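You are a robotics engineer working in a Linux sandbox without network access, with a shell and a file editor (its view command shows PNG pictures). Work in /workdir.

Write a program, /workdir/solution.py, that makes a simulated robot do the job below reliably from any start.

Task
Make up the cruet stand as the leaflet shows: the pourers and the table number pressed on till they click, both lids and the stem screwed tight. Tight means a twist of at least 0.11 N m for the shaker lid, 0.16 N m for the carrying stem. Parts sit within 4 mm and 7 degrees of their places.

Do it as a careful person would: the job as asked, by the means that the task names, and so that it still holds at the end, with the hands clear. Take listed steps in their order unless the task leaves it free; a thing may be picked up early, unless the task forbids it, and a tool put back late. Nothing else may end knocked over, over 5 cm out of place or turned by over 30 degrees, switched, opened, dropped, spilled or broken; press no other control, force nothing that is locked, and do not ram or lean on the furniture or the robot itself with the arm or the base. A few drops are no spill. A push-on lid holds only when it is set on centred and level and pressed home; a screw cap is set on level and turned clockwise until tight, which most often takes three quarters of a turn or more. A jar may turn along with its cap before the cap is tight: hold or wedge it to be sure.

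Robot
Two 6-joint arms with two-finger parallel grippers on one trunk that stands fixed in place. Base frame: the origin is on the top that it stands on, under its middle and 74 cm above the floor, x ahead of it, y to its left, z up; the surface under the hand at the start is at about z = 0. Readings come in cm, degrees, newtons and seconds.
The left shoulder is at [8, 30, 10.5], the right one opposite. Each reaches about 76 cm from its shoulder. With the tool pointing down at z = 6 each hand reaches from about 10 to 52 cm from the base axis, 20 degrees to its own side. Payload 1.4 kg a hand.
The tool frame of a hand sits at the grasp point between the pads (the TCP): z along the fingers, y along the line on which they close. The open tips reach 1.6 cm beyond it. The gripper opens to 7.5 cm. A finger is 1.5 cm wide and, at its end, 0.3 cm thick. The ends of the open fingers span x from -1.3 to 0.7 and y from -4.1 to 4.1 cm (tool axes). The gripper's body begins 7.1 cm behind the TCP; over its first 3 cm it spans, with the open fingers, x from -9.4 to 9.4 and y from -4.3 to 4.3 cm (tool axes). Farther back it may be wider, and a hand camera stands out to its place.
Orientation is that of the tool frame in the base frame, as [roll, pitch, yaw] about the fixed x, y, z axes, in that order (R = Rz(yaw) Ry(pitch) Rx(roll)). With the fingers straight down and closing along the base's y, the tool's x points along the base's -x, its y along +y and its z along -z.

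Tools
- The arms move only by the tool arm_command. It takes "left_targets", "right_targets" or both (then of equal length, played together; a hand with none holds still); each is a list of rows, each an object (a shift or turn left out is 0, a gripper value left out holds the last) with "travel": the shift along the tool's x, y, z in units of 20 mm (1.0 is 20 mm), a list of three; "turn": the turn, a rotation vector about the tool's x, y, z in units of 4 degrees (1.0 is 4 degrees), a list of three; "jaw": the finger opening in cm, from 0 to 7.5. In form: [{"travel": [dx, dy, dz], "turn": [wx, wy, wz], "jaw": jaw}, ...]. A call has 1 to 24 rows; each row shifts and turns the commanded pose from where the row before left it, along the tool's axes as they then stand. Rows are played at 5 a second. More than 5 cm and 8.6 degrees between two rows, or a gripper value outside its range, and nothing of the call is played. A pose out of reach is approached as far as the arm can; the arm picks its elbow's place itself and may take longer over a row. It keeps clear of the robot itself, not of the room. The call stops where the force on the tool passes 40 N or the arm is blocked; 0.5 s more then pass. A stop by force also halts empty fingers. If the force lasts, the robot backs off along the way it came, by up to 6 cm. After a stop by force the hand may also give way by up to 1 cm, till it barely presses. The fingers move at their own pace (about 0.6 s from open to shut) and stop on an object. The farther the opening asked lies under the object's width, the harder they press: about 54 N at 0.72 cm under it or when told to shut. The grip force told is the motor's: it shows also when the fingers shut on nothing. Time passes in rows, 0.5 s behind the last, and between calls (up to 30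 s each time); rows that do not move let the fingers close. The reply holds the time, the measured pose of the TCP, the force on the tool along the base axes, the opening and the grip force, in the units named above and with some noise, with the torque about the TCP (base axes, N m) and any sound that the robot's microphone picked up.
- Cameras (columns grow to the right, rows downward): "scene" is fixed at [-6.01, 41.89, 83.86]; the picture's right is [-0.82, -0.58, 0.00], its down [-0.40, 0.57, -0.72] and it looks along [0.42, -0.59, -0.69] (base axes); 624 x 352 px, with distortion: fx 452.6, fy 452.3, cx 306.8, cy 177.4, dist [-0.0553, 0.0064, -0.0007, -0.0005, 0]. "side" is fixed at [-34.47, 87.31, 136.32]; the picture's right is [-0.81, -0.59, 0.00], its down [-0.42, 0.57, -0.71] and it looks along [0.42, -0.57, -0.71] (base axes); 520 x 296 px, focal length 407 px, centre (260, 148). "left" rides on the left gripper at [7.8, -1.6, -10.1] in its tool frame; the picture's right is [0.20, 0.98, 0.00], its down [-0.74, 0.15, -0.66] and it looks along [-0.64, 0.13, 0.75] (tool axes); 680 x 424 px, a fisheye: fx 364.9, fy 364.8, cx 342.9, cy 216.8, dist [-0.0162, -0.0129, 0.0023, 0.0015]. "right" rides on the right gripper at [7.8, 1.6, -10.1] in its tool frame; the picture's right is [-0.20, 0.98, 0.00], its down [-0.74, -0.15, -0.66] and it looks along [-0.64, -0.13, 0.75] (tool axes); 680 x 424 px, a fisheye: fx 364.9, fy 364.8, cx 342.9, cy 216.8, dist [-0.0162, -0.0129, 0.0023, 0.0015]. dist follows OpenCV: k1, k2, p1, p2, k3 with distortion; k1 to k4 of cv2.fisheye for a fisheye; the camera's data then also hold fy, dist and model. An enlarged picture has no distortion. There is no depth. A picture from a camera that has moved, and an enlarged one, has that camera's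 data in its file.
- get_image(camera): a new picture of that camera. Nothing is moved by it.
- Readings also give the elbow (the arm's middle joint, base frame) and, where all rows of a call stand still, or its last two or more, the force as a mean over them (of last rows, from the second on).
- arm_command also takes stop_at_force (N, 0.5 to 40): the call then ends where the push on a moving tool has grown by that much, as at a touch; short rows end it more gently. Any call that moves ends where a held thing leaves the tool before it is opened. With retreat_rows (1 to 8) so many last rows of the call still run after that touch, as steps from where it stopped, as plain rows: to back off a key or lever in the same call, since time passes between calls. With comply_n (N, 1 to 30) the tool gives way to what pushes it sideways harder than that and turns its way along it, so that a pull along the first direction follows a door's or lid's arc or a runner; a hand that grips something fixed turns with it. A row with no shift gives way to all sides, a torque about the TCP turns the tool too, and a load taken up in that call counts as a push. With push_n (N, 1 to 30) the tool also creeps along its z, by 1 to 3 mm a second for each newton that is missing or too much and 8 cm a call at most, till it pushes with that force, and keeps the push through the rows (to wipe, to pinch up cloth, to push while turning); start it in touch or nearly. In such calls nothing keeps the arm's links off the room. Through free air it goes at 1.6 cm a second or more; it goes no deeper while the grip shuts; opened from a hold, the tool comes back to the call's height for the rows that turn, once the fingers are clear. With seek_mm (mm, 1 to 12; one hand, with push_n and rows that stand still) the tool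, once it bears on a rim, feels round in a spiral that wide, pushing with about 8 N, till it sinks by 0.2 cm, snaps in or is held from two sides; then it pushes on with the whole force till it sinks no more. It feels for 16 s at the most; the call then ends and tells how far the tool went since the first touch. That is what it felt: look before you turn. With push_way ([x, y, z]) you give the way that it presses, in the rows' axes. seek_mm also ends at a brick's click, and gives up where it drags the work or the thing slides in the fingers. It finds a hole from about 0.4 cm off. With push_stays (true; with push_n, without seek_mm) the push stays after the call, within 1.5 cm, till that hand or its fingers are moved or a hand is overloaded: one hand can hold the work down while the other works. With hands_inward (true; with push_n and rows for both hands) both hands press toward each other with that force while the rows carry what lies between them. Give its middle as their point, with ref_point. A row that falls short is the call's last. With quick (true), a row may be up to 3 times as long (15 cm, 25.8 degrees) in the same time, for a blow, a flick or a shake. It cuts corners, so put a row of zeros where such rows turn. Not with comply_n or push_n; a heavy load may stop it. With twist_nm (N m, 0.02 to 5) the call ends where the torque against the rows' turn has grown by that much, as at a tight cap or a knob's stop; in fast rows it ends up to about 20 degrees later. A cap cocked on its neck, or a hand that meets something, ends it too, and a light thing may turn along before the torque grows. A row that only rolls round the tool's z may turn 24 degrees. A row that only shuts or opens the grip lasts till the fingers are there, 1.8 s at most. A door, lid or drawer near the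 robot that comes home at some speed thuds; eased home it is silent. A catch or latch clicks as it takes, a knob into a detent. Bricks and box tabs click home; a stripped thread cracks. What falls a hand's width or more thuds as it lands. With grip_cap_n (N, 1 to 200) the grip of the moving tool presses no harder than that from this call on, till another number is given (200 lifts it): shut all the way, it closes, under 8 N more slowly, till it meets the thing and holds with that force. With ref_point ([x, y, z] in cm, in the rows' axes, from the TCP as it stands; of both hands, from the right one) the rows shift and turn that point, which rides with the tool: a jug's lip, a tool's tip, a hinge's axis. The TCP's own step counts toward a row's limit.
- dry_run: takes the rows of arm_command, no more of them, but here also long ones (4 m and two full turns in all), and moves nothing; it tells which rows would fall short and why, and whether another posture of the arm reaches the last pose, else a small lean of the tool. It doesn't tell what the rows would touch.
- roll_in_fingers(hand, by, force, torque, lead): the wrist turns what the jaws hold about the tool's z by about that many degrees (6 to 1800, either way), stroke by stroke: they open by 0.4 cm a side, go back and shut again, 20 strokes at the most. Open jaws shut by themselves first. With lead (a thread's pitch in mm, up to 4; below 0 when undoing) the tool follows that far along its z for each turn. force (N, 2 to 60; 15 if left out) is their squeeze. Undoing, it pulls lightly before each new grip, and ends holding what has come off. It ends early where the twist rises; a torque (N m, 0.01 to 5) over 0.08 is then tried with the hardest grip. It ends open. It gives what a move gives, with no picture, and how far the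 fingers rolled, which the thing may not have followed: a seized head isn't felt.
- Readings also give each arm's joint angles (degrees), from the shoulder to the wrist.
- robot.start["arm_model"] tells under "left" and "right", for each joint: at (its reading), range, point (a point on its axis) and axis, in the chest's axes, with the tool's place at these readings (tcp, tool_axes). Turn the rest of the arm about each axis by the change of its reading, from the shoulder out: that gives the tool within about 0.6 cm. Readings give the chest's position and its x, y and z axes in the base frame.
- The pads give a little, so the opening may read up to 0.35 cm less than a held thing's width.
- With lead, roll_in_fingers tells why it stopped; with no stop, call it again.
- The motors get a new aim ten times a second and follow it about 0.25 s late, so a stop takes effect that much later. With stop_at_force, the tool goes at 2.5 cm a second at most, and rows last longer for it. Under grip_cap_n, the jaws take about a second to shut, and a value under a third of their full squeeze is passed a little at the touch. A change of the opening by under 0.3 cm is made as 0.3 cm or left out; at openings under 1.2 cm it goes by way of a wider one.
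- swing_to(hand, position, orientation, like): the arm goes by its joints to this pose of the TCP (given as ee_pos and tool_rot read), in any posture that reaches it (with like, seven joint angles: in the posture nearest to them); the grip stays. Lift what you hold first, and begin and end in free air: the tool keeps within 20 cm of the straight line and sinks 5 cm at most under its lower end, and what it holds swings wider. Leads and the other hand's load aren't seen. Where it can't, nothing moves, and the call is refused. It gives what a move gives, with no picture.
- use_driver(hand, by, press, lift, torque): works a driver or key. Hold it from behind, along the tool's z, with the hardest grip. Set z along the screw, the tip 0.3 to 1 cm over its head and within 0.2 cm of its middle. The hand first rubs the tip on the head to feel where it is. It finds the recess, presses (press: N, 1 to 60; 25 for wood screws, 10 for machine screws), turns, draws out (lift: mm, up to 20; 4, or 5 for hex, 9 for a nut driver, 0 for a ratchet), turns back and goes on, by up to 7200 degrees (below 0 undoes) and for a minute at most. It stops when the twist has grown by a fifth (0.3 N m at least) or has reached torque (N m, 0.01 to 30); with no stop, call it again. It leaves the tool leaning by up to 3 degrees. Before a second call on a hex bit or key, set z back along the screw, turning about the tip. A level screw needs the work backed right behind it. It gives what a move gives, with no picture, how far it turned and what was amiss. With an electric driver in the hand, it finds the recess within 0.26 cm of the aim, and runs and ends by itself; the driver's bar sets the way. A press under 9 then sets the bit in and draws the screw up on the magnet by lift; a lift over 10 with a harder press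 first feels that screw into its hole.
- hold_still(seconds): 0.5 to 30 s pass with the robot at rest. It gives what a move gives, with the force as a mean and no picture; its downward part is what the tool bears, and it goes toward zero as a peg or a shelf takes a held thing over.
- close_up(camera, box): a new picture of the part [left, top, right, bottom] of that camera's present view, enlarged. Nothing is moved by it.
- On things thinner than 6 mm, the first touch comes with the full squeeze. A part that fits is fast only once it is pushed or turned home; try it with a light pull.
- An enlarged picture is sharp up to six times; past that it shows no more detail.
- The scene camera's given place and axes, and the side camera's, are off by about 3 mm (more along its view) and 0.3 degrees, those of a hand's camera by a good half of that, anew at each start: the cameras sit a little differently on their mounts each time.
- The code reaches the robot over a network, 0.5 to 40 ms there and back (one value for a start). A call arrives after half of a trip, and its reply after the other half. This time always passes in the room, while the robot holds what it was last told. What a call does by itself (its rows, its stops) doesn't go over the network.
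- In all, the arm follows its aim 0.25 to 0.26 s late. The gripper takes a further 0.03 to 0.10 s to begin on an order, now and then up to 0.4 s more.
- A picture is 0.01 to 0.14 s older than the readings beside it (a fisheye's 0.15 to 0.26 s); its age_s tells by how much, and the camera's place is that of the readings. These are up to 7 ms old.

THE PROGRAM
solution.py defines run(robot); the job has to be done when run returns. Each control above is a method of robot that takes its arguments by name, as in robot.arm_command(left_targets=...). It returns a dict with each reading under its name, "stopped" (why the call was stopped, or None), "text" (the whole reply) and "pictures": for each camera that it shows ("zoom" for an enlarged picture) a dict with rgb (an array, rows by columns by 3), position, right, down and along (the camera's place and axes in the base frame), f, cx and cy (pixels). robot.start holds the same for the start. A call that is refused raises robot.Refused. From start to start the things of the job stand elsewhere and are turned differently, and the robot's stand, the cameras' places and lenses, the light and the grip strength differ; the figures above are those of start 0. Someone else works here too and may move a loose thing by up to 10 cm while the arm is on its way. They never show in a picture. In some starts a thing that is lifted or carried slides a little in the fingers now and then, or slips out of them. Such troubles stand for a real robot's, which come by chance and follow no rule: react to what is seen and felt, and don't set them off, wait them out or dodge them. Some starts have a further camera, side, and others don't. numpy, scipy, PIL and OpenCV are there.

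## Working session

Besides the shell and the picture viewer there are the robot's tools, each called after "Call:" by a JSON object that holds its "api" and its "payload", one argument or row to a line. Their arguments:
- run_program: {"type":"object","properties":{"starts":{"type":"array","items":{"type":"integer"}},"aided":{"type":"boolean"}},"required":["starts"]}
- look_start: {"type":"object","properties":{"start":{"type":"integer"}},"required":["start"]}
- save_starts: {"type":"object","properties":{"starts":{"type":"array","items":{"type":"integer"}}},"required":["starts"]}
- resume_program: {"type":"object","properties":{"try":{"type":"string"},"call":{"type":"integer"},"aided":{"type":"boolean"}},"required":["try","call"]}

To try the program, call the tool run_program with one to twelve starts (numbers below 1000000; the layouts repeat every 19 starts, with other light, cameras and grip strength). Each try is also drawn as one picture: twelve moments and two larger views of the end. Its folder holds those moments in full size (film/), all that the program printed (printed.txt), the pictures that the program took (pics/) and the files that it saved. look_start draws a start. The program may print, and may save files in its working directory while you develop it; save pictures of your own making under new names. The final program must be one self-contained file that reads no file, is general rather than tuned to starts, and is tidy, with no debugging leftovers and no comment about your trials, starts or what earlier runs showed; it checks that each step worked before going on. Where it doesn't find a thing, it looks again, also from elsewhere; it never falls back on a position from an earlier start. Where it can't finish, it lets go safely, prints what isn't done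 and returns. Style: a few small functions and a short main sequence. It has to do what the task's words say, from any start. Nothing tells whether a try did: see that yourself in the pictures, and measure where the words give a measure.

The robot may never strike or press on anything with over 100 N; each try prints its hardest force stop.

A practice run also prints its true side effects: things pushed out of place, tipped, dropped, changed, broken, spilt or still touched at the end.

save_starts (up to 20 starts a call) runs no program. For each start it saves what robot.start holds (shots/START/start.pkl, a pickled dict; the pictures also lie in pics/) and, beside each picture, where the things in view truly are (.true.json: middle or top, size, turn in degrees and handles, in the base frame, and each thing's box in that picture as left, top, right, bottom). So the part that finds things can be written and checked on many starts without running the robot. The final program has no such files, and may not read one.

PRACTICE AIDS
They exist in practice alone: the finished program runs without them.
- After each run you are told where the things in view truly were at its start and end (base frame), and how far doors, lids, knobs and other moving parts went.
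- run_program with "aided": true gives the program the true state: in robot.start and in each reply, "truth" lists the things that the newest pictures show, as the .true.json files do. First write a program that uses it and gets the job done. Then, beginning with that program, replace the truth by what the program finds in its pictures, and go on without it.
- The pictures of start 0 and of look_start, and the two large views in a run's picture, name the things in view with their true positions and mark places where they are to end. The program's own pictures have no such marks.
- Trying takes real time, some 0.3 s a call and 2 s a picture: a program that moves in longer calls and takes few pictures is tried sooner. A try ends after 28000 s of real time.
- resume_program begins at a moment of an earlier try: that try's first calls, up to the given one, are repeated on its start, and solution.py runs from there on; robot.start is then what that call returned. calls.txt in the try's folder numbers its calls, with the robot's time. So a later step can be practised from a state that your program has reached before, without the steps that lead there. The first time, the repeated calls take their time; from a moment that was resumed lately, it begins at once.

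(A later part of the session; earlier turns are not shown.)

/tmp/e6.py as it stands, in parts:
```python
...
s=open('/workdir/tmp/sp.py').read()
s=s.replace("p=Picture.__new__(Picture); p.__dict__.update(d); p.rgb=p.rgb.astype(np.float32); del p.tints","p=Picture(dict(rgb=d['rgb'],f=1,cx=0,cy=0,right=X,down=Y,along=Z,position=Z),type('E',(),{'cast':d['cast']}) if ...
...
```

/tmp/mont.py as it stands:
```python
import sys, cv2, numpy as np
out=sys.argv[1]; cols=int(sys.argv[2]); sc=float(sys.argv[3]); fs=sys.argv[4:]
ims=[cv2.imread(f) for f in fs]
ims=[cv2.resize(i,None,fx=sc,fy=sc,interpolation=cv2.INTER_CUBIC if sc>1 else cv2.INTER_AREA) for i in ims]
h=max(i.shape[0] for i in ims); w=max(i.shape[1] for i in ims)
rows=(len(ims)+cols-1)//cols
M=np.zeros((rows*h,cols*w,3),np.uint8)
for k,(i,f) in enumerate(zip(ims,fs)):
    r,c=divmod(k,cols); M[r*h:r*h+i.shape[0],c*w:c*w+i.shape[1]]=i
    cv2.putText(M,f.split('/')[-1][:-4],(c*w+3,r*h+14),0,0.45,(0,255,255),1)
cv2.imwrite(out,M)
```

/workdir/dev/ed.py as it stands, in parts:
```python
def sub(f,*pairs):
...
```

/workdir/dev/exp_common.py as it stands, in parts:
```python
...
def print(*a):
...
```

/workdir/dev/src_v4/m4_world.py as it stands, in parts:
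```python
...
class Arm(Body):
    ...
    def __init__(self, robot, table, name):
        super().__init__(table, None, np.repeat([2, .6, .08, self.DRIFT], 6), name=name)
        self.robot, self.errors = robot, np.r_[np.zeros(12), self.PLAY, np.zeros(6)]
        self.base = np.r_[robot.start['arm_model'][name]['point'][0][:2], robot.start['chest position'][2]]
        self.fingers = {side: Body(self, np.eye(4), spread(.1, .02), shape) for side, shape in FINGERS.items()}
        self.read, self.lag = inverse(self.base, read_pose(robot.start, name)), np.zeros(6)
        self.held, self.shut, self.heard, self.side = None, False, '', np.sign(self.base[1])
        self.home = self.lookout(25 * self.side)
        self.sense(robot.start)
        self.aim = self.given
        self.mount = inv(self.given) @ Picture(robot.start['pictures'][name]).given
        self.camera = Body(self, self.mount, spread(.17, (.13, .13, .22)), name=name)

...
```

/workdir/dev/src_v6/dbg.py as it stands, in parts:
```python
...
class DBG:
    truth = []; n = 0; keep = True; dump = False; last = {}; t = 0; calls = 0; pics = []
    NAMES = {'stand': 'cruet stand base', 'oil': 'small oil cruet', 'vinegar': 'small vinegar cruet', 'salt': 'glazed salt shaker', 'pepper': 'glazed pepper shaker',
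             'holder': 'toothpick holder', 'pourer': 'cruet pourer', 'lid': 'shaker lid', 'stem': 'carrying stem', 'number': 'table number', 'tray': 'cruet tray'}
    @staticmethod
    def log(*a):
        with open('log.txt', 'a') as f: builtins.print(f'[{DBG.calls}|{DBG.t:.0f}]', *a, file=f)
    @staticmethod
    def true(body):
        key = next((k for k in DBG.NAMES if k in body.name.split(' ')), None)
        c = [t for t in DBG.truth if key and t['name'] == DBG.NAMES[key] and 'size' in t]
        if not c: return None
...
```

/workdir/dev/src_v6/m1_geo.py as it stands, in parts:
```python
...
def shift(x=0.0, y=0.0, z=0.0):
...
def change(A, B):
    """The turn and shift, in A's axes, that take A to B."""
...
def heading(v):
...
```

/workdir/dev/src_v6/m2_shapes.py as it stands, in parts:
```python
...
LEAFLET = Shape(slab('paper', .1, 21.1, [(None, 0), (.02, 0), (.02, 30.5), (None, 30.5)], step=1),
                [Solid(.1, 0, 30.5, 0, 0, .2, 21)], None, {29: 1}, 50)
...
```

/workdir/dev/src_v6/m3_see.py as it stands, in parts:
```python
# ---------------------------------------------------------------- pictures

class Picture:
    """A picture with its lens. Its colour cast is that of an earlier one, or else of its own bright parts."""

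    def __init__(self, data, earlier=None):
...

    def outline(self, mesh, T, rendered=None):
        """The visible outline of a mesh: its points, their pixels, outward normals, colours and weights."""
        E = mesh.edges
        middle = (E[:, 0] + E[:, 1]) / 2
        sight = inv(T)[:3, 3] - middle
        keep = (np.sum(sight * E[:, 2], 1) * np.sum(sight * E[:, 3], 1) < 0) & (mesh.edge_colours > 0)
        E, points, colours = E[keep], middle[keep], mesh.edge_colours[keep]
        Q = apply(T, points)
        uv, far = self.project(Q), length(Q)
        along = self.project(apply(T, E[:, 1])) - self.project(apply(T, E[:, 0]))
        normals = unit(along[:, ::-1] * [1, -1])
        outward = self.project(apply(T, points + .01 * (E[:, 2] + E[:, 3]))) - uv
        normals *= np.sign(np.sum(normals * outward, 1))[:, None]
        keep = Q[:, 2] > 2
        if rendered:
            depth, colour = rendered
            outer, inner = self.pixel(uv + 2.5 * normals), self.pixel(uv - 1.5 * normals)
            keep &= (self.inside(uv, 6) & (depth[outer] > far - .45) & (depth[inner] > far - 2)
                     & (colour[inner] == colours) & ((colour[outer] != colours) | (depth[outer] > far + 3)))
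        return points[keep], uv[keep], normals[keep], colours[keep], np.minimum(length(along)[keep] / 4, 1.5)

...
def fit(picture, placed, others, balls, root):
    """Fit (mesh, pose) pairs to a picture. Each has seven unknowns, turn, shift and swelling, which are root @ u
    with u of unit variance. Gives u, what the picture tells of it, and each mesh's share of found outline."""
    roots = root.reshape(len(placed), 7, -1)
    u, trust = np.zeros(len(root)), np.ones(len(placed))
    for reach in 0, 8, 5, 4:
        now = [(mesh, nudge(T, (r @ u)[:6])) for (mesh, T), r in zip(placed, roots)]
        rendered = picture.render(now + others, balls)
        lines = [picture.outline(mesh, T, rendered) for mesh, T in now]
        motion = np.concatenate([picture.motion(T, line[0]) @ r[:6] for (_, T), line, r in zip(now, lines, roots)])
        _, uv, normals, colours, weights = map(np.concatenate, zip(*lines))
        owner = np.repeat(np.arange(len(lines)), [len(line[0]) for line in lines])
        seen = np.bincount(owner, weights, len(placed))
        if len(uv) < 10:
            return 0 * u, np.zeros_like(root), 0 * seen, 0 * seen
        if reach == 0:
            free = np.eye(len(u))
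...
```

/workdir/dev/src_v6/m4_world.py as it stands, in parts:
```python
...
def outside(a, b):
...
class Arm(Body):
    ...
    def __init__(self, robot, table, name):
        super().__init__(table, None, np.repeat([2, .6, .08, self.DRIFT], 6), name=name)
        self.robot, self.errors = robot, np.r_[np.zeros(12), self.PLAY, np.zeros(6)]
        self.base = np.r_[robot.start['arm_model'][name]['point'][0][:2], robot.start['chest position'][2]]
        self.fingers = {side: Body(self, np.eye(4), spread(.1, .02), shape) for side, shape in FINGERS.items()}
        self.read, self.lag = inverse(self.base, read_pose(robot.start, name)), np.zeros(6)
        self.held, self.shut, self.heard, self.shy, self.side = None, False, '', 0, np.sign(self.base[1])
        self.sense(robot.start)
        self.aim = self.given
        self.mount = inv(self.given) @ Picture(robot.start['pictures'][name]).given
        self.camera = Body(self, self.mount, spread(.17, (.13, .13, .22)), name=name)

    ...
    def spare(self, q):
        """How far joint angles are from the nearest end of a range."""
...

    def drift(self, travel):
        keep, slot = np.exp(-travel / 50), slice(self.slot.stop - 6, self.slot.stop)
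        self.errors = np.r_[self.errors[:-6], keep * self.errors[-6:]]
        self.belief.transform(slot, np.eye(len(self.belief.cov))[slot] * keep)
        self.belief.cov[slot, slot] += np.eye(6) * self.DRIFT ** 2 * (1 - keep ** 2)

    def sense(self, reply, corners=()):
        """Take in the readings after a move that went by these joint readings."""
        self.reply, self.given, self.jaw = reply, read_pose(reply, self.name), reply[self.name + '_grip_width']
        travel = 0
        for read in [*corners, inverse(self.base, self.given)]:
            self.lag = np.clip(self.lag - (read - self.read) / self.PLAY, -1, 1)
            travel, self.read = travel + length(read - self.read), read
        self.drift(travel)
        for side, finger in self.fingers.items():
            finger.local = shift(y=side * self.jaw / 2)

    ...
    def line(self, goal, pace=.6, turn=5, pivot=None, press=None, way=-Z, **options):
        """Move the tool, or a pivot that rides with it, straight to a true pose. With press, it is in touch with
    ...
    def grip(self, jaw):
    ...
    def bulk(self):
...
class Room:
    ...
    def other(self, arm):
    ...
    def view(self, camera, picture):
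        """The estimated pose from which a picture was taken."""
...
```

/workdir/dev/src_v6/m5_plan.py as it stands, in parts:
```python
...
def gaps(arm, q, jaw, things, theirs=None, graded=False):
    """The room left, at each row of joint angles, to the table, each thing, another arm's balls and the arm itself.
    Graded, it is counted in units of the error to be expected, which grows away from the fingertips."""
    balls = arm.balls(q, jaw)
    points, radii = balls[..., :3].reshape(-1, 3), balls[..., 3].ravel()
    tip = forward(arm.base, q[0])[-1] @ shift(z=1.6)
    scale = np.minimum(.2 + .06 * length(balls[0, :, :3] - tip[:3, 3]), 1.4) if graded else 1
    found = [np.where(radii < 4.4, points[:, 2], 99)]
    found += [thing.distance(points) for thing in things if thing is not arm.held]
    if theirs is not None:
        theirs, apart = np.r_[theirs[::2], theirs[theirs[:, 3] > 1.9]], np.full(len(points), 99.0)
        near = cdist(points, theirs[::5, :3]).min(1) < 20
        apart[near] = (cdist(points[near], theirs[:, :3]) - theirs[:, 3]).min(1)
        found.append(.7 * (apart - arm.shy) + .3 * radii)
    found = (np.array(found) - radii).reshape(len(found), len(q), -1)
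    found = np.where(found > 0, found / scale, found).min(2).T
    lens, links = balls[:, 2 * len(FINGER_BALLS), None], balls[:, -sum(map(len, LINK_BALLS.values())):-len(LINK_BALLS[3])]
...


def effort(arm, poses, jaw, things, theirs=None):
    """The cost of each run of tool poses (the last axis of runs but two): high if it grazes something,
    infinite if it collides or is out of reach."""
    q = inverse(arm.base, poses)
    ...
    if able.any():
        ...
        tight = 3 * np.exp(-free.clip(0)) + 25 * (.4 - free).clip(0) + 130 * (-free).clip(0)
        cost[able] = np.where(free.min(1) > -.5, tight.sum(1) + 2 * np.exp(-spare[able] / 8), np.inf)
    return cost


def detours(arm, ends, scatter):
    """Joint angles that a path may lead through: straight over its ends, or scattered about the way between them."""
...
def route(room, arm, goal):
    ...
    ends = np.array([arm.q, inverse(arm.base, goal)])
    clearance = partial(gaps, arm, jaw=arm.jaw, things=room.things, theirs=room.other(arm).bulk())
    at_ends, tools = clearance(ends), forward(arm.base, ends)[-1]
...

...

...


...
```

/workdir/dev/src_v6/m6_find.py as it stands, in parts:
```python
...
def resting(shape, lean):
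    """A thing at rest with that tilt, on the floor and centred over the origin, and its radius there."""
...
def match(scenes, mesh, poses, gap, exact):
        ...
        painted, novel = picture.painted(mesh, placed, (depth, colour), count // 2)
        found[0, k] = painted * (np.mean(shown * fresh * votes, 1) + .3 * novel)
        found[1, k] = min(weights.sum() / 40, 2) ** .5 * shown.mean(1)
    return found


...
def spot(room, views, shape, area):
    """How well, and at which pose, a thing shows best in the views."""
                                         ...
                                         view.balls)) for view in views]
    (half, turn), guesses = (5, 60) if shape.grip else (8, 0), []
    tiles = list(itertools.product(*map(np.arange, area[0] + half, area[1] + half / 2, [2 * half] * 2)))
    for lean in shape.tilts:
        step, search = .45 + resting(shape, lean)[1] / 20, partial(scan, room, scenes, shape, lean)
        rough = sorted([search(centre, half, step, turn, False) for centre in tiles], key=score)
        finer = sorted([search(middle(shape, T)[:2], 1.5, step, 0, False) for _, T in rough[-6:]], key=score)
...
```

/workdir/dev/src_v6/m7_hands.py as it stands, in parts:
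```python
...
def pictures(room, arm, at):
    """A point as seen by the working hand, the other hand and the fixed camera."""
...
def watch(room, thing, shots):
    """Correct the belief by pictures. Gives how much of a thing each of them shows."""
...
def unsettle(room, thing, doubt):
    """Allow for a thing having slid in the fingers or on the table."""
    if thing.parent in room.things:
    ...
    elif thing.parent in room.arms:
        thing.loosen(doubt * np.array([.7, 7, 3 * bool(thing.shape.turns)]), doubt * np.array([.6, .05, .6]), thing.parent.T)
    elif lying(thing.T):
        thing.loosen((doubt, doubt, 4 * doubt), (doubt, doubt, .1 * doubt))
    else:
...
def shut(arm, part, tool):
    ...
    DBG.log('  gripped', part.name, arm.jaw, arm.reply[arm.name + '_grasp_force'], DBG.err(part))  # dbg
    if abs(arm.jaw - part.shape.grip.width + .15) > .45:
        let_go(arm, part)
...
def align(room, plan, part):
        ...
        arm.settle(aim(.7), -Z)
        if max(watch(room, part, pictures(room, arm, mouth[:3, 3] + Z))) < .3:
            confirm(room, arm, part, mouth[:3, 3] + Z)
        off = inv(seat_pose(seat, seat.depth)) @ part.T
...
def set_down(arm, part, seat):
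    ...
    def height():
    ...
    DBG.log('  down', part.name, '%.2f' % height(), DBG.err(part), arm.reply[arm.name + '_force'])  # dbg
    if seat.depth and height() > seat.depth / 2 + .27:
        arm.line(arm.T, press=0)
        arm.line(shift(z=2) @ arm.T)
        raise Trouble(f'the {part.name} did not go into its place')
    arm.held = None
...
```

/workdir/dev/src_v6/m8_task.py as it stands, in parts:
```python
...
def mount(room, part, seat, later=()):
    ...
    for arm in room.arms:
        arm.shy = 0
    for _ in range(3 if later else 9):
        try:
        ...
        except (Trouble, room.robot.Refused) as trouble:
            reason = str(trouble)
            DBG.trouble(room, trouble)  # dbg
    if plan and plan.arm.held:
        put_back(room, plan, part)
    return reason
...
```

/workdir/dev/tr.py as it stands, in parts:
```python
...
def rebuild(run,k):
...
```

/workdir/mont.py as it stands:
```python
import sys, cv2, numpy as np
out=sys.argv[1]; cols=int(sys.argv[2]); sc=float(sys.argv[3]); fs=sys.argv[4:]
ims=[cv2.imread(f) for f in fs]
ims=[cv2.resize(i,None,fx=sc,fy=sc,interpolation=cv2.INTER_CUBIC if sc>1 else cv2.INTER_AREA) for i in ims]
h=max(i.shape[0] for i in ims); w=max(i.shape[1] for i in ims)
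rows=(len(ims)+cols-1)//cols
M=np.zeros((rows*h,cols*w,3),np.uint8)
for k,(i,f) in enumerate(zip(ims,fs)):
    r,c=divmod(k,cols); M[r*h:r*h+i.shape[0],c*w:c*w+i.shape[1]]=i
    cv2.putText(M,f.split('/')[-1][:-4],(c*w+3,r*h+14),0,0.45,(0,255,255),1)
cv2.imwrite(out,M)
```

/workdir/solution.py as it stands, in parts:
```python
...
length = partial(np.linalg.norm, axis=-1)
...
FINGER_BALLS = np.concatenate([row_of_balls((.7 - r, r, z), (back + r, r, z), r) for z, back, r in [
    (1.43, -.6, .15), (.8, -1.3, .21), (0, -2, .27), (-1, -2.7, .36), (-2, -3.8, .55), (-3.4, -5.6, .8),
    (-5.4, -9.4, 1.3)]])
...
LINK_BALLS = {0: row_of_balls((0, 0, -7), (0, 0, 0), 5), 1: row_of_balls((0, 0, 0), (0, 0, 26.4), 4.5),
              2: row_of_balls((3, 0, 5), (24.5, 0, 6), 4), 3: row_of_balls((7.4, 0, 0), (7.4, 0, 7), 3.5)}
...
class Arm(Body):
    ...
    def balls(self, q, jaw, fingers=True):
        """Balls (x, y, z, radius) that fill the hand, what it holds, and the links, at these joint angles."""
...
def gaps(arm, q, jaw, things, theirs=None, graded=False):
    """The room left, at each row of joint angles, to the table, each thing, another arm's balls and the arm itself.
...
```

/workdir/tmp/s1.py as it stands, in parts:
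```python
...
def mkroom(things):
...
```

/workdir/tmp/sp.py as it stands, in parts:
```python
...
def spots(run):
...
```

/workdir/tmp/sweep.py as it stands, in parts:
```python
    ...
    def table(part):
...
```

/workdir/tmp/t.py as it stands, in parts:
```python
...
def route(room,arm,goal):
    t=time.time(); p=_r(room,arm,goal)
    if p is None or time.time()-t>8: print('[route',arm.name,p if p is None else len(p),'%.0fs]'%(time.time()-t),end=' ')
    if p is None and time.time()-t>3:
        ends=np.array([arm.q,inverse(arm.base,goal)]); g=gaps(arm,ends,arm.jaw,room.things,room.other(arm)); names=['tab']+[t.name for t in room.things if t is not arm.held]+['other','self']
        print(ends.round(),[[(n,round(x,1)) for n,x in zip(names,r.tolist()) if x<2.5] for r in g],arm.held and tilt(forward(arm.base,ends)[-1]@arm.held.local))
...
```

View /workdir/tmp/a.png

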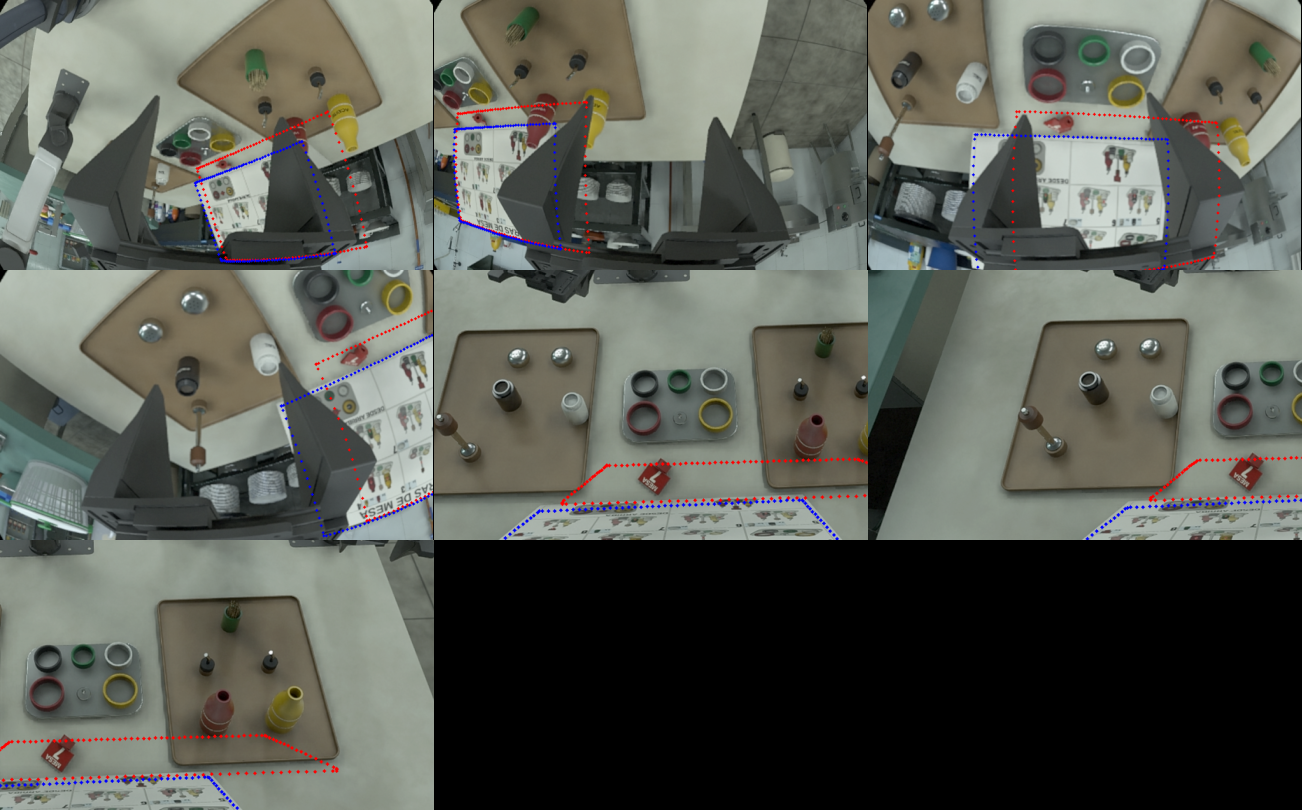

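```bash
cd /workdir; cat > /tmp/e.py <<'EOF'
exec(open('/workdir/dev/ed.py').read())
sub('m6_find.py',"""    (half, turn), guesses = (5, 60) if shape.grip else (8, 0), []
""","""    (half, turn), guesses = (5, 60) if shape.grip else (3 if shape is LEAFLET else 8, 0), []
""","""        step, search = .45 + resting(shape, lean)[1] / 20, partial(scan, room, scenes, shape, lean)
""","""        step, search = min(.45 + resting(shape, lean)[1] / 20, half / 4), partial(scan, room, scenes, shape, lean)
""")
EOF
python3 /tmp/e.py; cd tmp; cat > n8.py <<'EOF'
exec(open('s1.py').read().split("if __name__=='__main__':\n    run=")[0])
for run in sys.argv[1:]:
    run=os.path.basename(run); S=spots(run)
    name,ids,area,things,truth=[s for s in S if s[0]=='leaflet'][0]; room=mkroom(things); views=[view(run,k) for k in ids]
    t=[t for s in S for t in s[4] if t['name']=='leaflet'][0]; t0=time.time()
    q,T=spot(room,views,LEAFLET,area); print(run[9:],'%.2f'%q,(T[:2,3]-t['centre'][:2]+[8.9,0]).round(1),round(heading(T[:3,0])-t['yaw']-90),'%ds;'%(time.time()-t0),end=' ',flush=True)
EOF
export OMP_NUM_THREADS=1 OPENBLAS_NUM_THREADS=1; (python3 n8.py ../runs/020_* > o1.txt 2>&1 &  python3 n8.py ../runs/021_* > o2.txt 2>&1; wait); cat o1.txt; echo; cat o2.txt
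```

```text
77 0.40 [ 0.5 -5.1] -1 16s; 78 0.49 [ 0.4 -3.3] -1 18s; 81 0.47 [-0.3  0.1] 0 15s; 82 0.41 [-0.8 -0.5] -1 15s; 84 0.47 [-0.3 -0.7] 0 14s; 85 0.42 [ -0.1 -10.3] 0 15s; 87 0.44 [ 0.1 -0.5] 0 11s; 88 0.38 [-0.8 -1.3] 0 13s; 89 0.38 [ 1.1 -5.3] 0 11s; 91 0.47 [ 0.1 -6.8] -1 16s; 92 0.32 [0.3 0.2] 0 14s; 93 0.46 [-0.3 -0.1] 0 14s; 
101 0.39 [-0.5  0.2] -1 18s; 102 0.39 [ 1.4 -0. ] 0 16s; 104 0.38 [ 0.2 -9.6] -2 15s; 105 0.48 [-0.2 -0.8] -1 13s; 108 0.47 [1.1 0.5] 0 15s; 109 0.38 [ 0.5 -0.1] 0 16s; 110 0.48 [-0.9 -0.5] 0 11s; 111 0.37 [ 0.3 -0.2] 0 11s; 113 0.41 [-0.5 -0.5] 0 11s; 95 0.44 [-0.7  0.4] 0 14s; 97 0.51 [0.4 1.3] -1 16s; 98 0.45 [1.1 1.1] 0 15s; 
```

```bash
cd /workdir/tmp; python3 n7.py 020_start85
```

```text
0.42410672962808454 [ 55.48 -32.79   0.06] [64.5, -22.5, 13.3]
[0.25 0.39 0.35 0.36 0.66 0.67 0.78] [0.58 1.1  0.96 0.85 1.26 1.22 0.86]
[0.22 0.4  0.32 0.44 0.54 0.8  0.42] [0.51 0.88 0.6  0.89 0.89 1.23 0.6 ]
```

View /workdir/tmp/a.png

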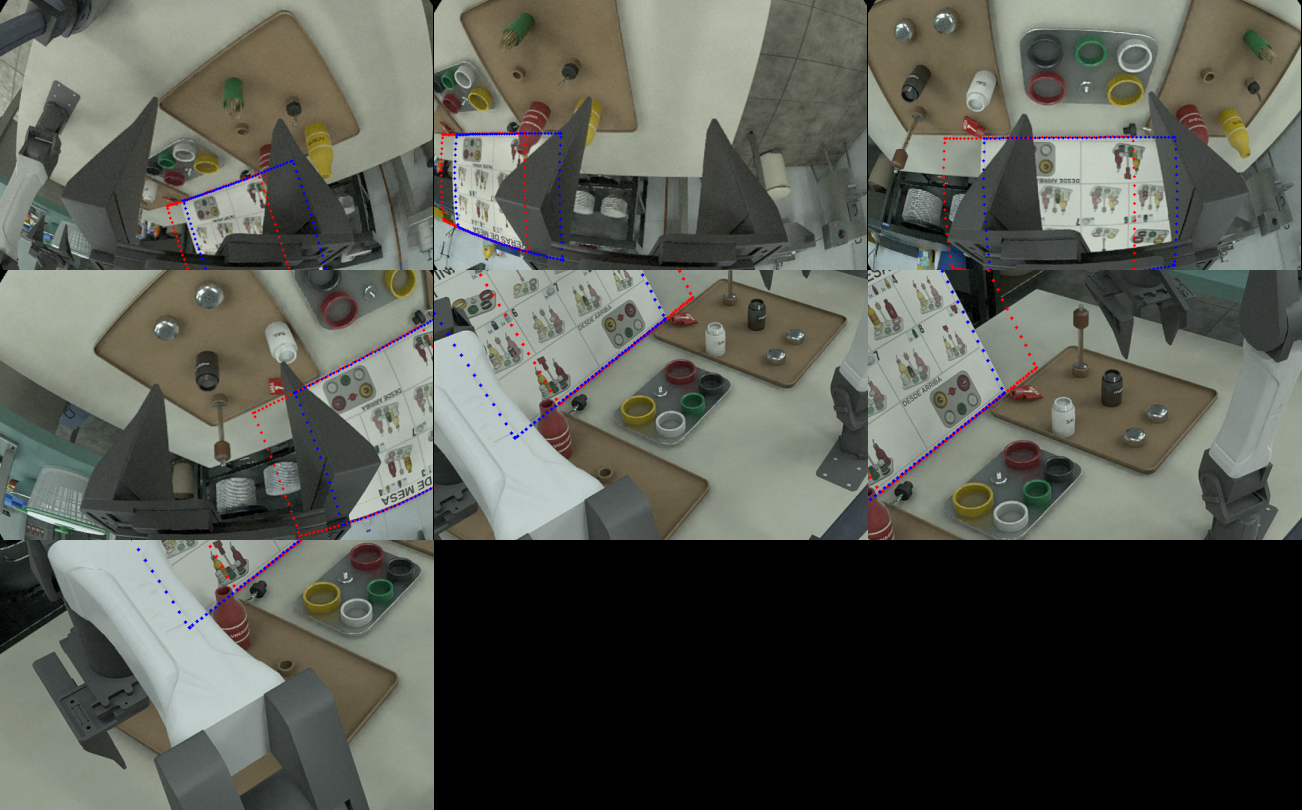

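```bash
cd /workdir; cat > /tmp/e.py <<'EOF'
exec(open('/workdir/dev/ed.py').read())
sub('m6_find.py',"""        found[0, k] = painted * (np.mean(shown * fresh * votes, 1) + .3 * novel)
""","""        found[0, k] = painted * (np.sum(shown * fresh * votes, 1) / np.maximum(shown.sum(1), count / 2) + .3 * novel)
""")
EOF
python3 /tmp/e.py; cd tmp; export OMP_NUM_THREADS=1 OPENBLAS_NUM_THREADS=1; (python3 n8.py ../runs/020_* > o1.txt 2>&1 &  python3 n8.py ../runs/021_* > o2.txt 2>&1; wait); cat o1.txt; echo; cat o2.txt
```

```text
77 0.57 [ 0.7 -0.3] -1 16s; 78 0.63 [ 0.5 -2.3] -1 18s; 81 0.57 [-0.3  0.1] 0 16s; 82 0.53 [-0.8 -0.7] -1 17s; 84 0.54 [-0.3 -0.7] 0 16s; 85 0.58 [-0.1 -1. ] 0 16s; 87 0.52 [ 0.1 -0.5] 0 17s; 88 0.53 [-0.9  0.5] -1 18s; 89 0.57 [0.8 0.4] 0 17s; 91 0.54 [ 0.1 -7.6] 0 19s; 92 0.49 [0.3 0.3] -1 16s; 93 0.53 [-0.3 -0.1] 0 18s; 
101 0.52 [-0.1  0.1] 0 18s; 102 0.53 [ 1.4 -0. ] 0 15s; 104 0.50 [ 0.3 -2.1] -1 15s; 105 0.53 [-0.2 -0.8] -1 16s; 108 0.54 [1.2 0.5] 0 17s; 109 0.57 [ 0.5 -0.1] 0 17s; 110 0.55 [-0.9 -0.5] 0 16s; 111 0.52 [ 0.2 -0.2] 0 16s; 113 0.48 [-0.5 -0. ] -1 16s; 95 0.54 [-0.7  1. ] 0 18s; 97 0.61 [0.4 0.7] -1 19s; 98 0.53 [1.4 1.1] 0 18s; 
```

```bash
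cd /workdir/tmp; export OMP_NUM_THREADS=1 OPENBLAS_NUM_THREADS=1; (python3 s3.py 020_start91 020_start88 020_start89 019_start67 019_start71 021_start108 021_start98 021_start111 > o1.txt 2>&1 &) ; cat > r2.py <<'EOF'
exec(open('../solution.py').read()); exec(open('../dev/mock.py').read()); exec(open('../dev/tr.py').read())
for run in '021_start101','021_start95':
    out=rebuild(run,0); room=out[0] if isinstance(out,tuple) else out
    arm=room.arms[1]; print(arm.q.round(),arm.base, arm.T[:3,3].round(1), arm.T[:3,2].round(2))
    B=arm.balls(arm.q,arm.jaw); nf=2*len(FINGER_BALLS); nl=sum(map(len,LINK_BALLS.values()))
    hand=B[:-nl]; d=length(hand[:,:2]-arm.base[:2])-hand[:,3]; k=d.argmin(); print(' nearest to the base axis',k-nf,hand[k].round(1),d[k].round(1),'lens',B[nf].round(1),'min x',(hand[:,0]-hand[:,3]).min().round(1), 'gaps',gaps(arm,arm.q[None],arm.jaw,[]).round(1))
    links=B[-nl:]; D=cdist(hand[:,:3],links[:,:3])-hand[:,3:]-links[:,3]; print(D[:,:len(LINK_BALLS[0])].min().round(1), D[:,len(LINK_BALLS[0]):len(LINK_BALLS[0])+len(LINK_BALLS[1])].min().round(1))
EOF
cat ../dev/tr.py; python3 r2.py; cd ../runs; python3 ../mont.py ../tmp/a.png 2 1.2 021_start101/v327_right.jpg 021_start95/v209_right.jpg $(ls 021_start95/film/* | sed -n 5p) $(ls 021_start101/film/* | sed -n 11p)
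```

```text
# exec after solution + mock: rebuild(run, k) -> room, things by name
def entries(f):
    out=[]
    with open(f,'rb') as h:
        try:
            while 1: out.append(pickle.load(h))
        except EOFError: return out
def rebuild(run,k):
    import glob
    calls,why,things,arms,truth=entries(glob.glob(f'/workdir/runs/{run}/troubles.pkl')[0])[k]
    m=Mock(int(run.split('start')[1])%19); DBG.truth=truth
    for h,(q,jaw),y in zip(('left','right'),arms,(30,-30)):
        base=np.r_[m.start['arm_model'][h]['point'][0][:2], m.start['chest position'][2]]
        m.T[h]=forward(base,q)[-1]; m.jaw[h]=jaw
    room=Room(m); r=m.arm_command()
    for a in room.arms: a.sense(r); a.aim=a.given; a.lag*=0
    D={}
    for n,T,p in things:
        D[n]=Body(room.table,T,np.zeros(6),KINDS.get(n) or POURER.socket,n); room.things.append(D[n])
        for a in room.arms:
            if p==a.name: D[n].attach(a); a.held=D[n]; a.shut=True; m.width=a.jaw
    print(calls,why); return room,D
866 the right arm was stopped: out of reach
[ 61. -20.  56.  70. -25. -57.] [  6.   -30.    10.49] [ 18.9 -28.1   6.2] [ 0.24 -0.44 -0.87]
 nearest to the base axis -5 [ 12.5 -25.7   9.4   1.3] 6.4 lens [ 18.6 -30.6  20.1   2. ] min x 8.9 gaps [[4.5 6.7]]
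1.5 0.3
396 the right arm was stopped: out of reach
[ 90. -20.  56.  56. -29. -87.] [  6.  -30.   10.5] [ 17.9 -14.4   6.1] [ 0.49 -0.03 -0.87]
 nearest to the base axis -1 [  8.1 -17.4   6.9   1.3] 11.5 lens [ 19.9 -16.2  20.    2. ] min x 2.7 gaps [[4.5 9.3]]
6.5 5.1
```

View /workdir/tmp/a.png

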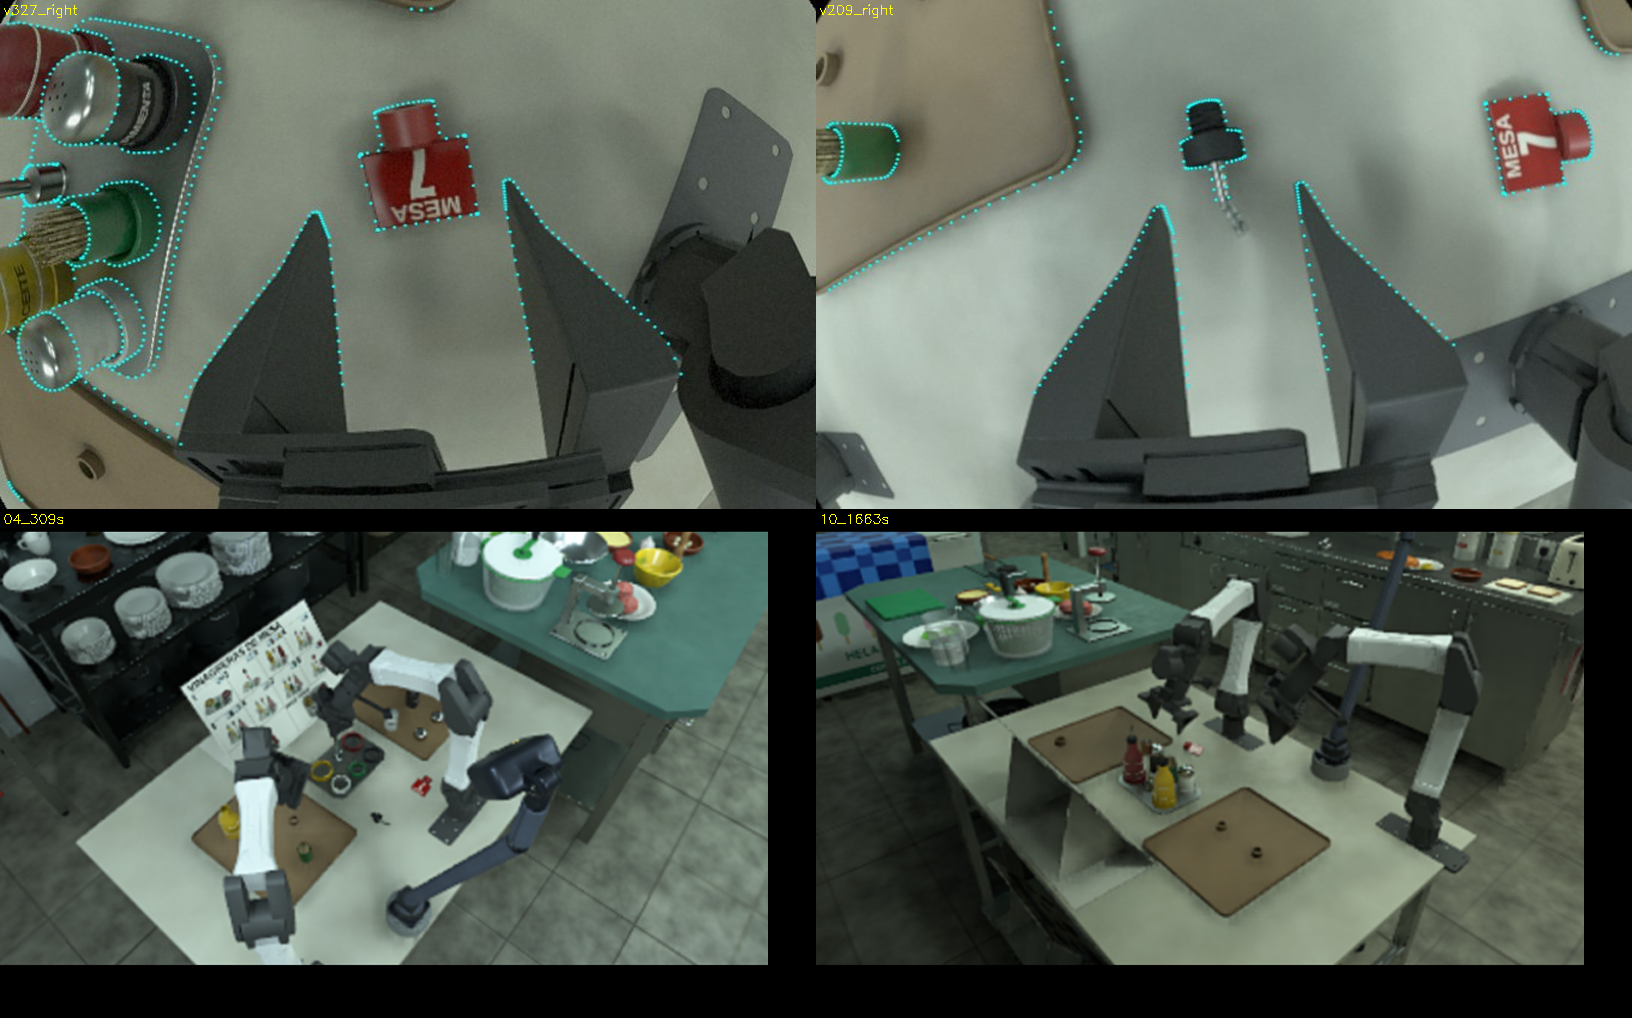

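```bash
cd /workdir/runs; for d in 020_* 021_*; do echo -n "${d#*start}: "; grep -E "PLAN table|confirm table|align table|down table|TROUBLE" $d/log.txt | tac | sed '/PLAN table number.*stem/q' | tac | sed -E 's/^\[[0-9|]+\] +//; s/table number //; s/PLAN ([0-9.]+ [a-z]+ [-0-9]+).*/\1/; s/confirm ([0-9.]+) (\[[^]]*\]).*/c\1\2/; s/align.*off (\[[^]]*\]).*/a/; s/down ([-0-9.]+).*/d\1/; s/TROUBLE.*/T/; s/ +/ /g; s/0\././g' | head -12 | tr '\n' ' ' | cut -c1-170; echo; done; cat ../tmp/o1.txt
```

```text
77: 11.4 right 75 c.2[.73 .69] c.2[.51 .42] a a d.05 

78: 3.0 right 30 c.2[.66 .67 .8 ] 

81: 1.9 right 75 c.2[.79 .82 .88] c.2[.43 .68 .57] a d.08 

82: 11.0 right 75 c.2[.7 .9] c.2[.48 .45] a a d.05 

84: 12.0 right 75 c.2[.75 .74] c.2[.46 .76] a a d-.00 

85: 3.0 right 30 c.2[.75 .4 .77] 

87: 11.2 right 75 c.2[.69 .48] c.2[.39 .43] a a d.11 

88: 11.2 left 85 c.2[.75 .72] c.2[.57 .71] a a a d-.04 

89: c.2[.87 .8 .89] 19.6 right -80 c.2[.87 .73 .89] d.67 c.2[.88 .59] T T T T T T T 

91: 11.7 right 75 c.2[.8 .61] c.2[.49 .74] a a d.79 

92: 9.3 left 75 c.2[.8 .6 .74] c.2[.39 .49 .68] a a d.05 

93: 9.8 left 75 c.2[.7 .75] c.2[.36 .58 .71] a a d.02 

101: 11.0 right 75 c.2[.65 .56 .48] T 

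102: 9.7 right 75 c.2[.68 .6 .55] c.2[.4 .6 .85] a a d.16 

104: 2.9 right 30 c.2[.63] 

105: 11.1 right 75 c.2[.76] c.2[.45 .87] a a d.00 

108: 1.0 right 75 c.2[.56 .69 .74] c.2[.45 . ] c1[.46 .01] c1[. .67 .04] a a a a d-.78 c.2[. .] c1[. .] 

109: 9.9 right 75 c.2[.71 .58 .89] c.2[.43 .59 .72] a a a a d.14 

110: 2.9 right 30 c.2[.83 . ] c1[.84 . ] c1[. .84] 

111: 1.0 left 75 c.2[.76] c.2[.39 .59 .15] c1[.35 . . ] c1[. .61 .38] a a a a d.12 

113: c.2[.3] c1[.29] c1[.23] 42.8 right 150 c.2[.] c1[.] c1[.] T c.2[0] c1[0] c1[0] T 

95: 11.7 right 75 c.2[.87] c.2[.38 .02] c1[.38 . ] c1[. .37] a d.53 

97: 2.9 right 30 c.2[.67 .79] 

98: 3.3 right 35 c.2[.83 .7 ] 
```

```bash
cd /workdir; grep -B3 -A6 "down .* pourer -0.53" runs/02*/log.txt | grep -v " look " | cut -c1-200; cat > /tmp/e.py <<'EOF'
exec(open('/workdir/dev/ed.py').read())
sub('m3_see.py','''    def outline(self, mesh, T, rendered=None):
        """The visible outline of a mesh: its points, their pixels, outward normals, colours and weights."""''',
'''    def outline(self, mesh, T, rendered=None, top=np.inf):
        """The visible outline of a mesh up to some height: its points, pixels, outward normals, colours and weights."""''',
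"        keep = Q[:, 2] > 2\n","        keep = (Q[:, 2] > 2) & (points[:, 2] < top)\n",
"lines = [picture.outline(mesh, T, rendered) for mesh, T in now]","lines = [picture.outline(mesh, T, rendered, SKYLINE) for mesh, T in now]",
"# ---------------------------------------------------------------- pictures\n","""# ---------------------------------------------------------------- pictures

SKYLINE = 15  # Higher outlines stand against the room's clutter and are not fitted.

""")
sub('m4_world.py',"""        self.held, self.shut, self.heard, self.shy, self.side = None, False, '', 0, np.sign(self.base[1])
""","""        self.held, self.shut, self.heard, self.side = None, False, '', np.sign(self.base[1])
        self.shy, self.mishaps = 0, []
""","""    def drift(self, travel):
        keep, slot = np.exp(-travel / 50), slice(self.slot.stop - 6, self.slot.stop)
""","""    def drift(self, travel, more=0):
        \"\"\"Allow for the errors having changed over so many degrees of travel, and by some more in each joint.\"\"\"
        keep, slot = np.exp(-travel / 50), slice(self.slot.stop - 6, self.slot.stop)
""","np.eye(6) * self.DRIFT ** 2 * (1 - keep ** 2)","np.eye(6) * (self.DRIFT ** 2 * (1 - keep ** 2) + more ** 2)",
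"""        travel = 0
        for read in""","""        travel, before = 0, self.read
        for read in""","        self.drift(travel)\n","        self.drift(travel, ((self.read - before) / 100) ** 2)\n")
sub('m5_plan.py',"""    found = [np.where(radii < 4.4, points[:, 2], 99)]
""","""    x, y, z = np.abs(points - arm.base * [1, 1, 0]).T
    foot = np.minimum(outside(outside(x - 3.5, y - 10) - 2, z - 8.5), outside(np.hypot(x, y) - 8, z - 18))
    found = [np.where(radii < 4.4, points[:, 2], 99), np.where(radii < 3.4, foot, 99)]
""",'''"""The room left, at each row of joint angles, to the table, each thing, another arm's balls and the arm itself.
    Graded, it is''','''"""The room left, at each row of joint angles, to the table, the arm's foot, each thing, another arm's balls and
    the arm's links. Graded, it is''',
'''high if it grazes something,
    infinite if it collides or is out of reach."""''','''high if it grazes something or begins
    where a step has gone wrong, infinite if it collides or is out of reach."""''',
"""np.exp(-spare[able] / 8), np.inf)
    return cost
""","""np.exp(-spare[able] / 8), np.inf)
    for T in arm.mishaps:
        cost += 4 * np.exp(-np.sum(((poses[..., 0, :, :] - T) / [.5, .5, .5, 7]) ** 2, (-1, -2)))
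    return cost
""")
sub('m7_hands.py','''"""Allow for a thing having slid in the fingers or on the table."""''','''"""Allow for a thing having slid on the table or in the fingers, and for the arm being off."""''',
"""doubt * np.array([.6, .05, .6]), thing.parent.T)
""","""doubt * np.array([.6, .05, .6]), thing.parent.T)
        thing.parent.drift(0, 1.3 * doubt)
""","""    if abs(arm.jaw - part.shape.grip.width + .15) > .45:""","""    if not -.6 < arm.jaw - part.shape.grip.width < .1:""",
"""        if max(watch(room, part, pictures(room, arm, mouth[:3, 3] + Z))) < .3:
""","""        shares = watch(room, part, pictures(room, arm, mouth[:3, 3] + Z))
        if max(shares) < .3 or min(shares) < .12:
""","""    if seat.depth and height() > seat.depth / 2 + .27:
        arm.line(arm.T, press=0)
        arm.line(shift(z=2) @ arm.T)
""","""    if seat.depth and not -.55 < height() < seat.depth / 2 + .27:
        arm.line(arm.T, press=0)
        arm.line(shift(z=seat.depth + 1.5 - height()) @ arm.T)
        arm.drift(0, .5)
""")
sub('m8_task.py',"        arm.shy = 0\n","        arm.shy, arm.mishaps = 0, []\n","""            reason = str(trouble)
""","""            reason = str(trouble)
            for arm in room.arms:
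                arm.mishaps.append(arm.T)
""")
EOF
python3 /tmp/e.py; cat tmp/o1.txt; grep -n "at_ends\[1, -2\]\|\[:, -1\]" src/*.py
```

```text
runs/020_start85/log.txt-[79|219]   hover first pourer [-0.11 -0.48 -0.23] tilt 91/90 miss [-0.09  0.02  0.02 -0.15 -0.09 -0.01] sd [0.32 0.66 5.95 0.06 0.03 0.04]
runs/020_start85/log.txt-[81|222]   gripped first pourer 2.05 57.6 [-0.31 -0.48 -0.13] tilt 91/90
runs/020_start85/log.txt:[88|236]   down first pourer -0.53 [-1.26 -0.5  -0.5 ] tilt 88/86 [0.4, 1.0, 1.1]
runs/020_start85/log.txt-[93|241]   confirm first pourer 0.2 [0.77 0.75] [-0.44 -0.23 -0.01] tilt 90/90
runs/020_start85/log.txt-[93|241]   ## done [0.4, -0.6, -0.7] [-0.03, 0.01, -0.02] z 7.60 4.26 [21.1, -29.2, 1.2] 180 90 | [-0.44 -0.23 -0.01] tilt 90/90
src/m5_plan.py:67:    if at_ends[1, -2] < 2:
src/m5_plan.py:187:        able = (arm.spare(q + offset) > 2) & (gaps(arm, q + offset, jaw, [])[:, -1] > 1.5)
```

```bash
cd /workdir; sed -i 's/if seat.depth and not -.55 < height()/if seat.depth and not -.45 < height()/' src/m7_hands.py; ./build.sh; cd tmp; export OMP_NUM_THREADS=1 OPENBLAS_NUM_THREADS=1; sed -i "s/if p is None or time.time()-t>8: print/if time.time()-t>8: print/" t.py; timeout 560 python3 t.py 0 6 18 13 15 10 9 14 3 7 16 > o2.txt 2>&1; sed -E 's/(stem|oil cr|vinega|first |second|salt s|pepper|toothp) +[0-9]\.[0-9] [lr][-0-9]+ [0-9]* ?; //g' o2.txt | cut -c1-300; cat o1.txt
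```

```text
== 0 0 table  20.1 r105  [ 22. -15.]; second 13.3 r105  [ 23. -28.]; first  12.0 r40 75 ; second 13.2 r35 75 ; table  11.9 r75  ; 66s rows 2919

== 6 0 table  19.8 r-90  [ 22. -15.]; first  12.0 r40 75 ; second 13.2 r35 75 ; table  11.5 r75  ; 28s rows 2851

== 18 0 table  21.9 r140  [19. 24.]; first  12.1 r40 75 ; second 13.2 r35 75 ; TROUBLE no free way for the right arm; TROUBLE no free way for the right arm; TROUBLE no free way for the right arm; TROUBLE no free way for the right arm; TROUBLE no free way for the right arm; TROUBLE no free way for th
25s rows 2726

== 13 0 table  19.5 r-80  [ 22. -15.]; first  12.1 r40 75 ; second 13.2 r35 75 ; table  11.6 r75  ; 28s rows 2848

== 15 0 first  12.0 r40 75 ; second 13.2 r35 75 ; table  12.1 r90  ; table  2.9 r30  ; 33s rows 2700

== 10 0 second 16.3 r105  [ 24. -25.]; [route right 3 14s] first  12.1 r40 75 ; second 13.2 r35 75 ; table  13.5 r90  ; table  2.9 r30  ; 65s rows 2891

== 9 0 second 18.8 r110  [ 24. -17.]; first  12.0 r40 75 ; second 13.2 r35 75 ; table  37.7 r100  [ 24. -24.]; table  10.8 r85  ; table  2.9 r30  ; 48s rows 3076

== 14 0 second 13.3 l110  [21.  4.]; table  21.1 r-80  [ 22. -11.]; first  11.9 l45 105 ; second 12.7 r35 75 ; table  9.6 r75  ; 54s rows 2882

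== 3 0 second 16.6 r110  [18.  9.]; first  11.5 l45 120 ; second 12.3 r35 75 ; table  14.3 r75  ; 46s rows 2902

== 7 0 second 12.8 r110  [18.  5.]; table  18.7 r110  [ 22. -11.]; first  11.5 l45 120 ; second 12.2 r35 75 ; table  9.8 r75  ; 55s rows 2972

== 16 0 second 13.2 l115  [18.  3.]; table  19.5 r-85  [22. -5.]; first  11.4 l40 105 ; second 12.4 r35 75 ; table  11.1 l80  ; 50s rows 2921
91 oilc 91/0 vinc 67/20 tooh 77/0 tabn 66/0 peps 78/23 stes 63/26 firp 78/39 secp 77/40 sals 34/34 !!29,0/0? firl 64/0 secl 63/19 sals 30/27? sals 30/27
88 oilc 86/0 vinc 66/14 tooh 72/0 tabn 84/0 peps 79/17 stes 68/25 firp 78/36 secp 54/37 sals 88/26 firl 62/0 secl 60/17
89 oilc 87/25 vinc 44/25? tooh 71/0 tabn 90/43 peps 81/27 stes 62/26 firp 74/36 secp 66/43 sals 76/40 firl 59/21 secl 52/22 vinc 44/25
```

```bash
cd /workdir/tmp; export OMP_NUM_THREADS=1 OPENBLAS_NUM_THREADS=1; grep -A1 "== 18" o2.txt | cut -c1-330; cat > t3.py <<'EOF'
s=open('t.py').read().replace("if p is None and time.time()-t>3:","if p is None and room.other(arm).jaw and length(change(room.other(arm).T,room.other(arm).home))<3:").replace("room.other(arm))","room.other(arm).bulk())").replace("['tab']","['tab','foot']").replace("room.other(arm).bulk()).jaw","room.other(arm)).jaw")
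exec(s)
EOF
python3 t3.py 18 2>&1 | cut -c1-700
```

```text
== 18 0 table  21.9 r140  [19. 24.]; stem 4.4 r30 135 ; oil cr 3.2 l50  ; vinega 4.3 r45  ; first  2.8 r25  ; second 2.3 r20  ; salt s 2.6 r40  ; pepper 3.2 r45  ; first  12.1 r40 75 ; second 13.2 r35 75 ; toothp 5.0 r45  ; TROUBLE no free way for the right arm; TROUBLE no free way for the right arm; TROUBLE no free way for the 
25s rows 2726

== 18 0 table  21.9 r140  [19. 24.]; stem 4.4 r30 135 ; oil cr 3.2 l50  ; vinega 4.3 r45  ; first  2.8 r25  ; second 2.3 r20  ; salt s 2.6 r40  ; pepper 3.2 r45  ; first  12.1 r40 75 ; second 13.2 r35 75 ; toothp 5.0 r45  ; [[ 25. -32.  53.  27. -17.  18.]
 [ 79.  38. -17.  30. -12.  15.]] [[('pepper shaker', 2.2), ('salt shaker', 2.2), ('first lid', 1.3), ('second lid', 1.3)], [('other', 1.8)]] None
[ 25. -32.  53.  27. -17.  18.] [('pepper shaker', 2.2), ('salt shaker', 2.2), ('first lid', 1.3), ('second lid', 1.3)] [ 31. -22.   9.]
[ 30. -26.  46.  27. -17.  18.] [('toothpick holder', 1.7), ('salt shaker', 2.4), ('first lid', 1.5)] [ 32. -19.  11.]
[ 35. -19.  40.  28. -16.  17.] [] [ 33. -15.  12.]
[ 40. -13.  34.  28. -16.  17.] [] [ 34. -11.  12.]
[ 45.  -6.  28.  28. -15.  17.] [] [34. -7. 13.]
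[ 50.  -0.  21.  28. -15.  17.] [] [34. -2. 13.]
[ 55.   6.  15.  29. -14.  16.] [] [33.  3. 13.]
[ 59.  13.   9.  29. -14.  16.] [] [31.  7. 12.]
[ 64.  19.   2.  29. -14.  16.] [] [29. 12. 11.]
[ 69.  26.  -4.  29. -13.  16.] [] [26. 16. 10.]
[ 74.  32. -10.  30. -13.  15.] [] [23. 20.  8.]
[ 79.  38. -17.  30. -12.  15.] [('other', 1.8)] [18. 23.  6.]
```

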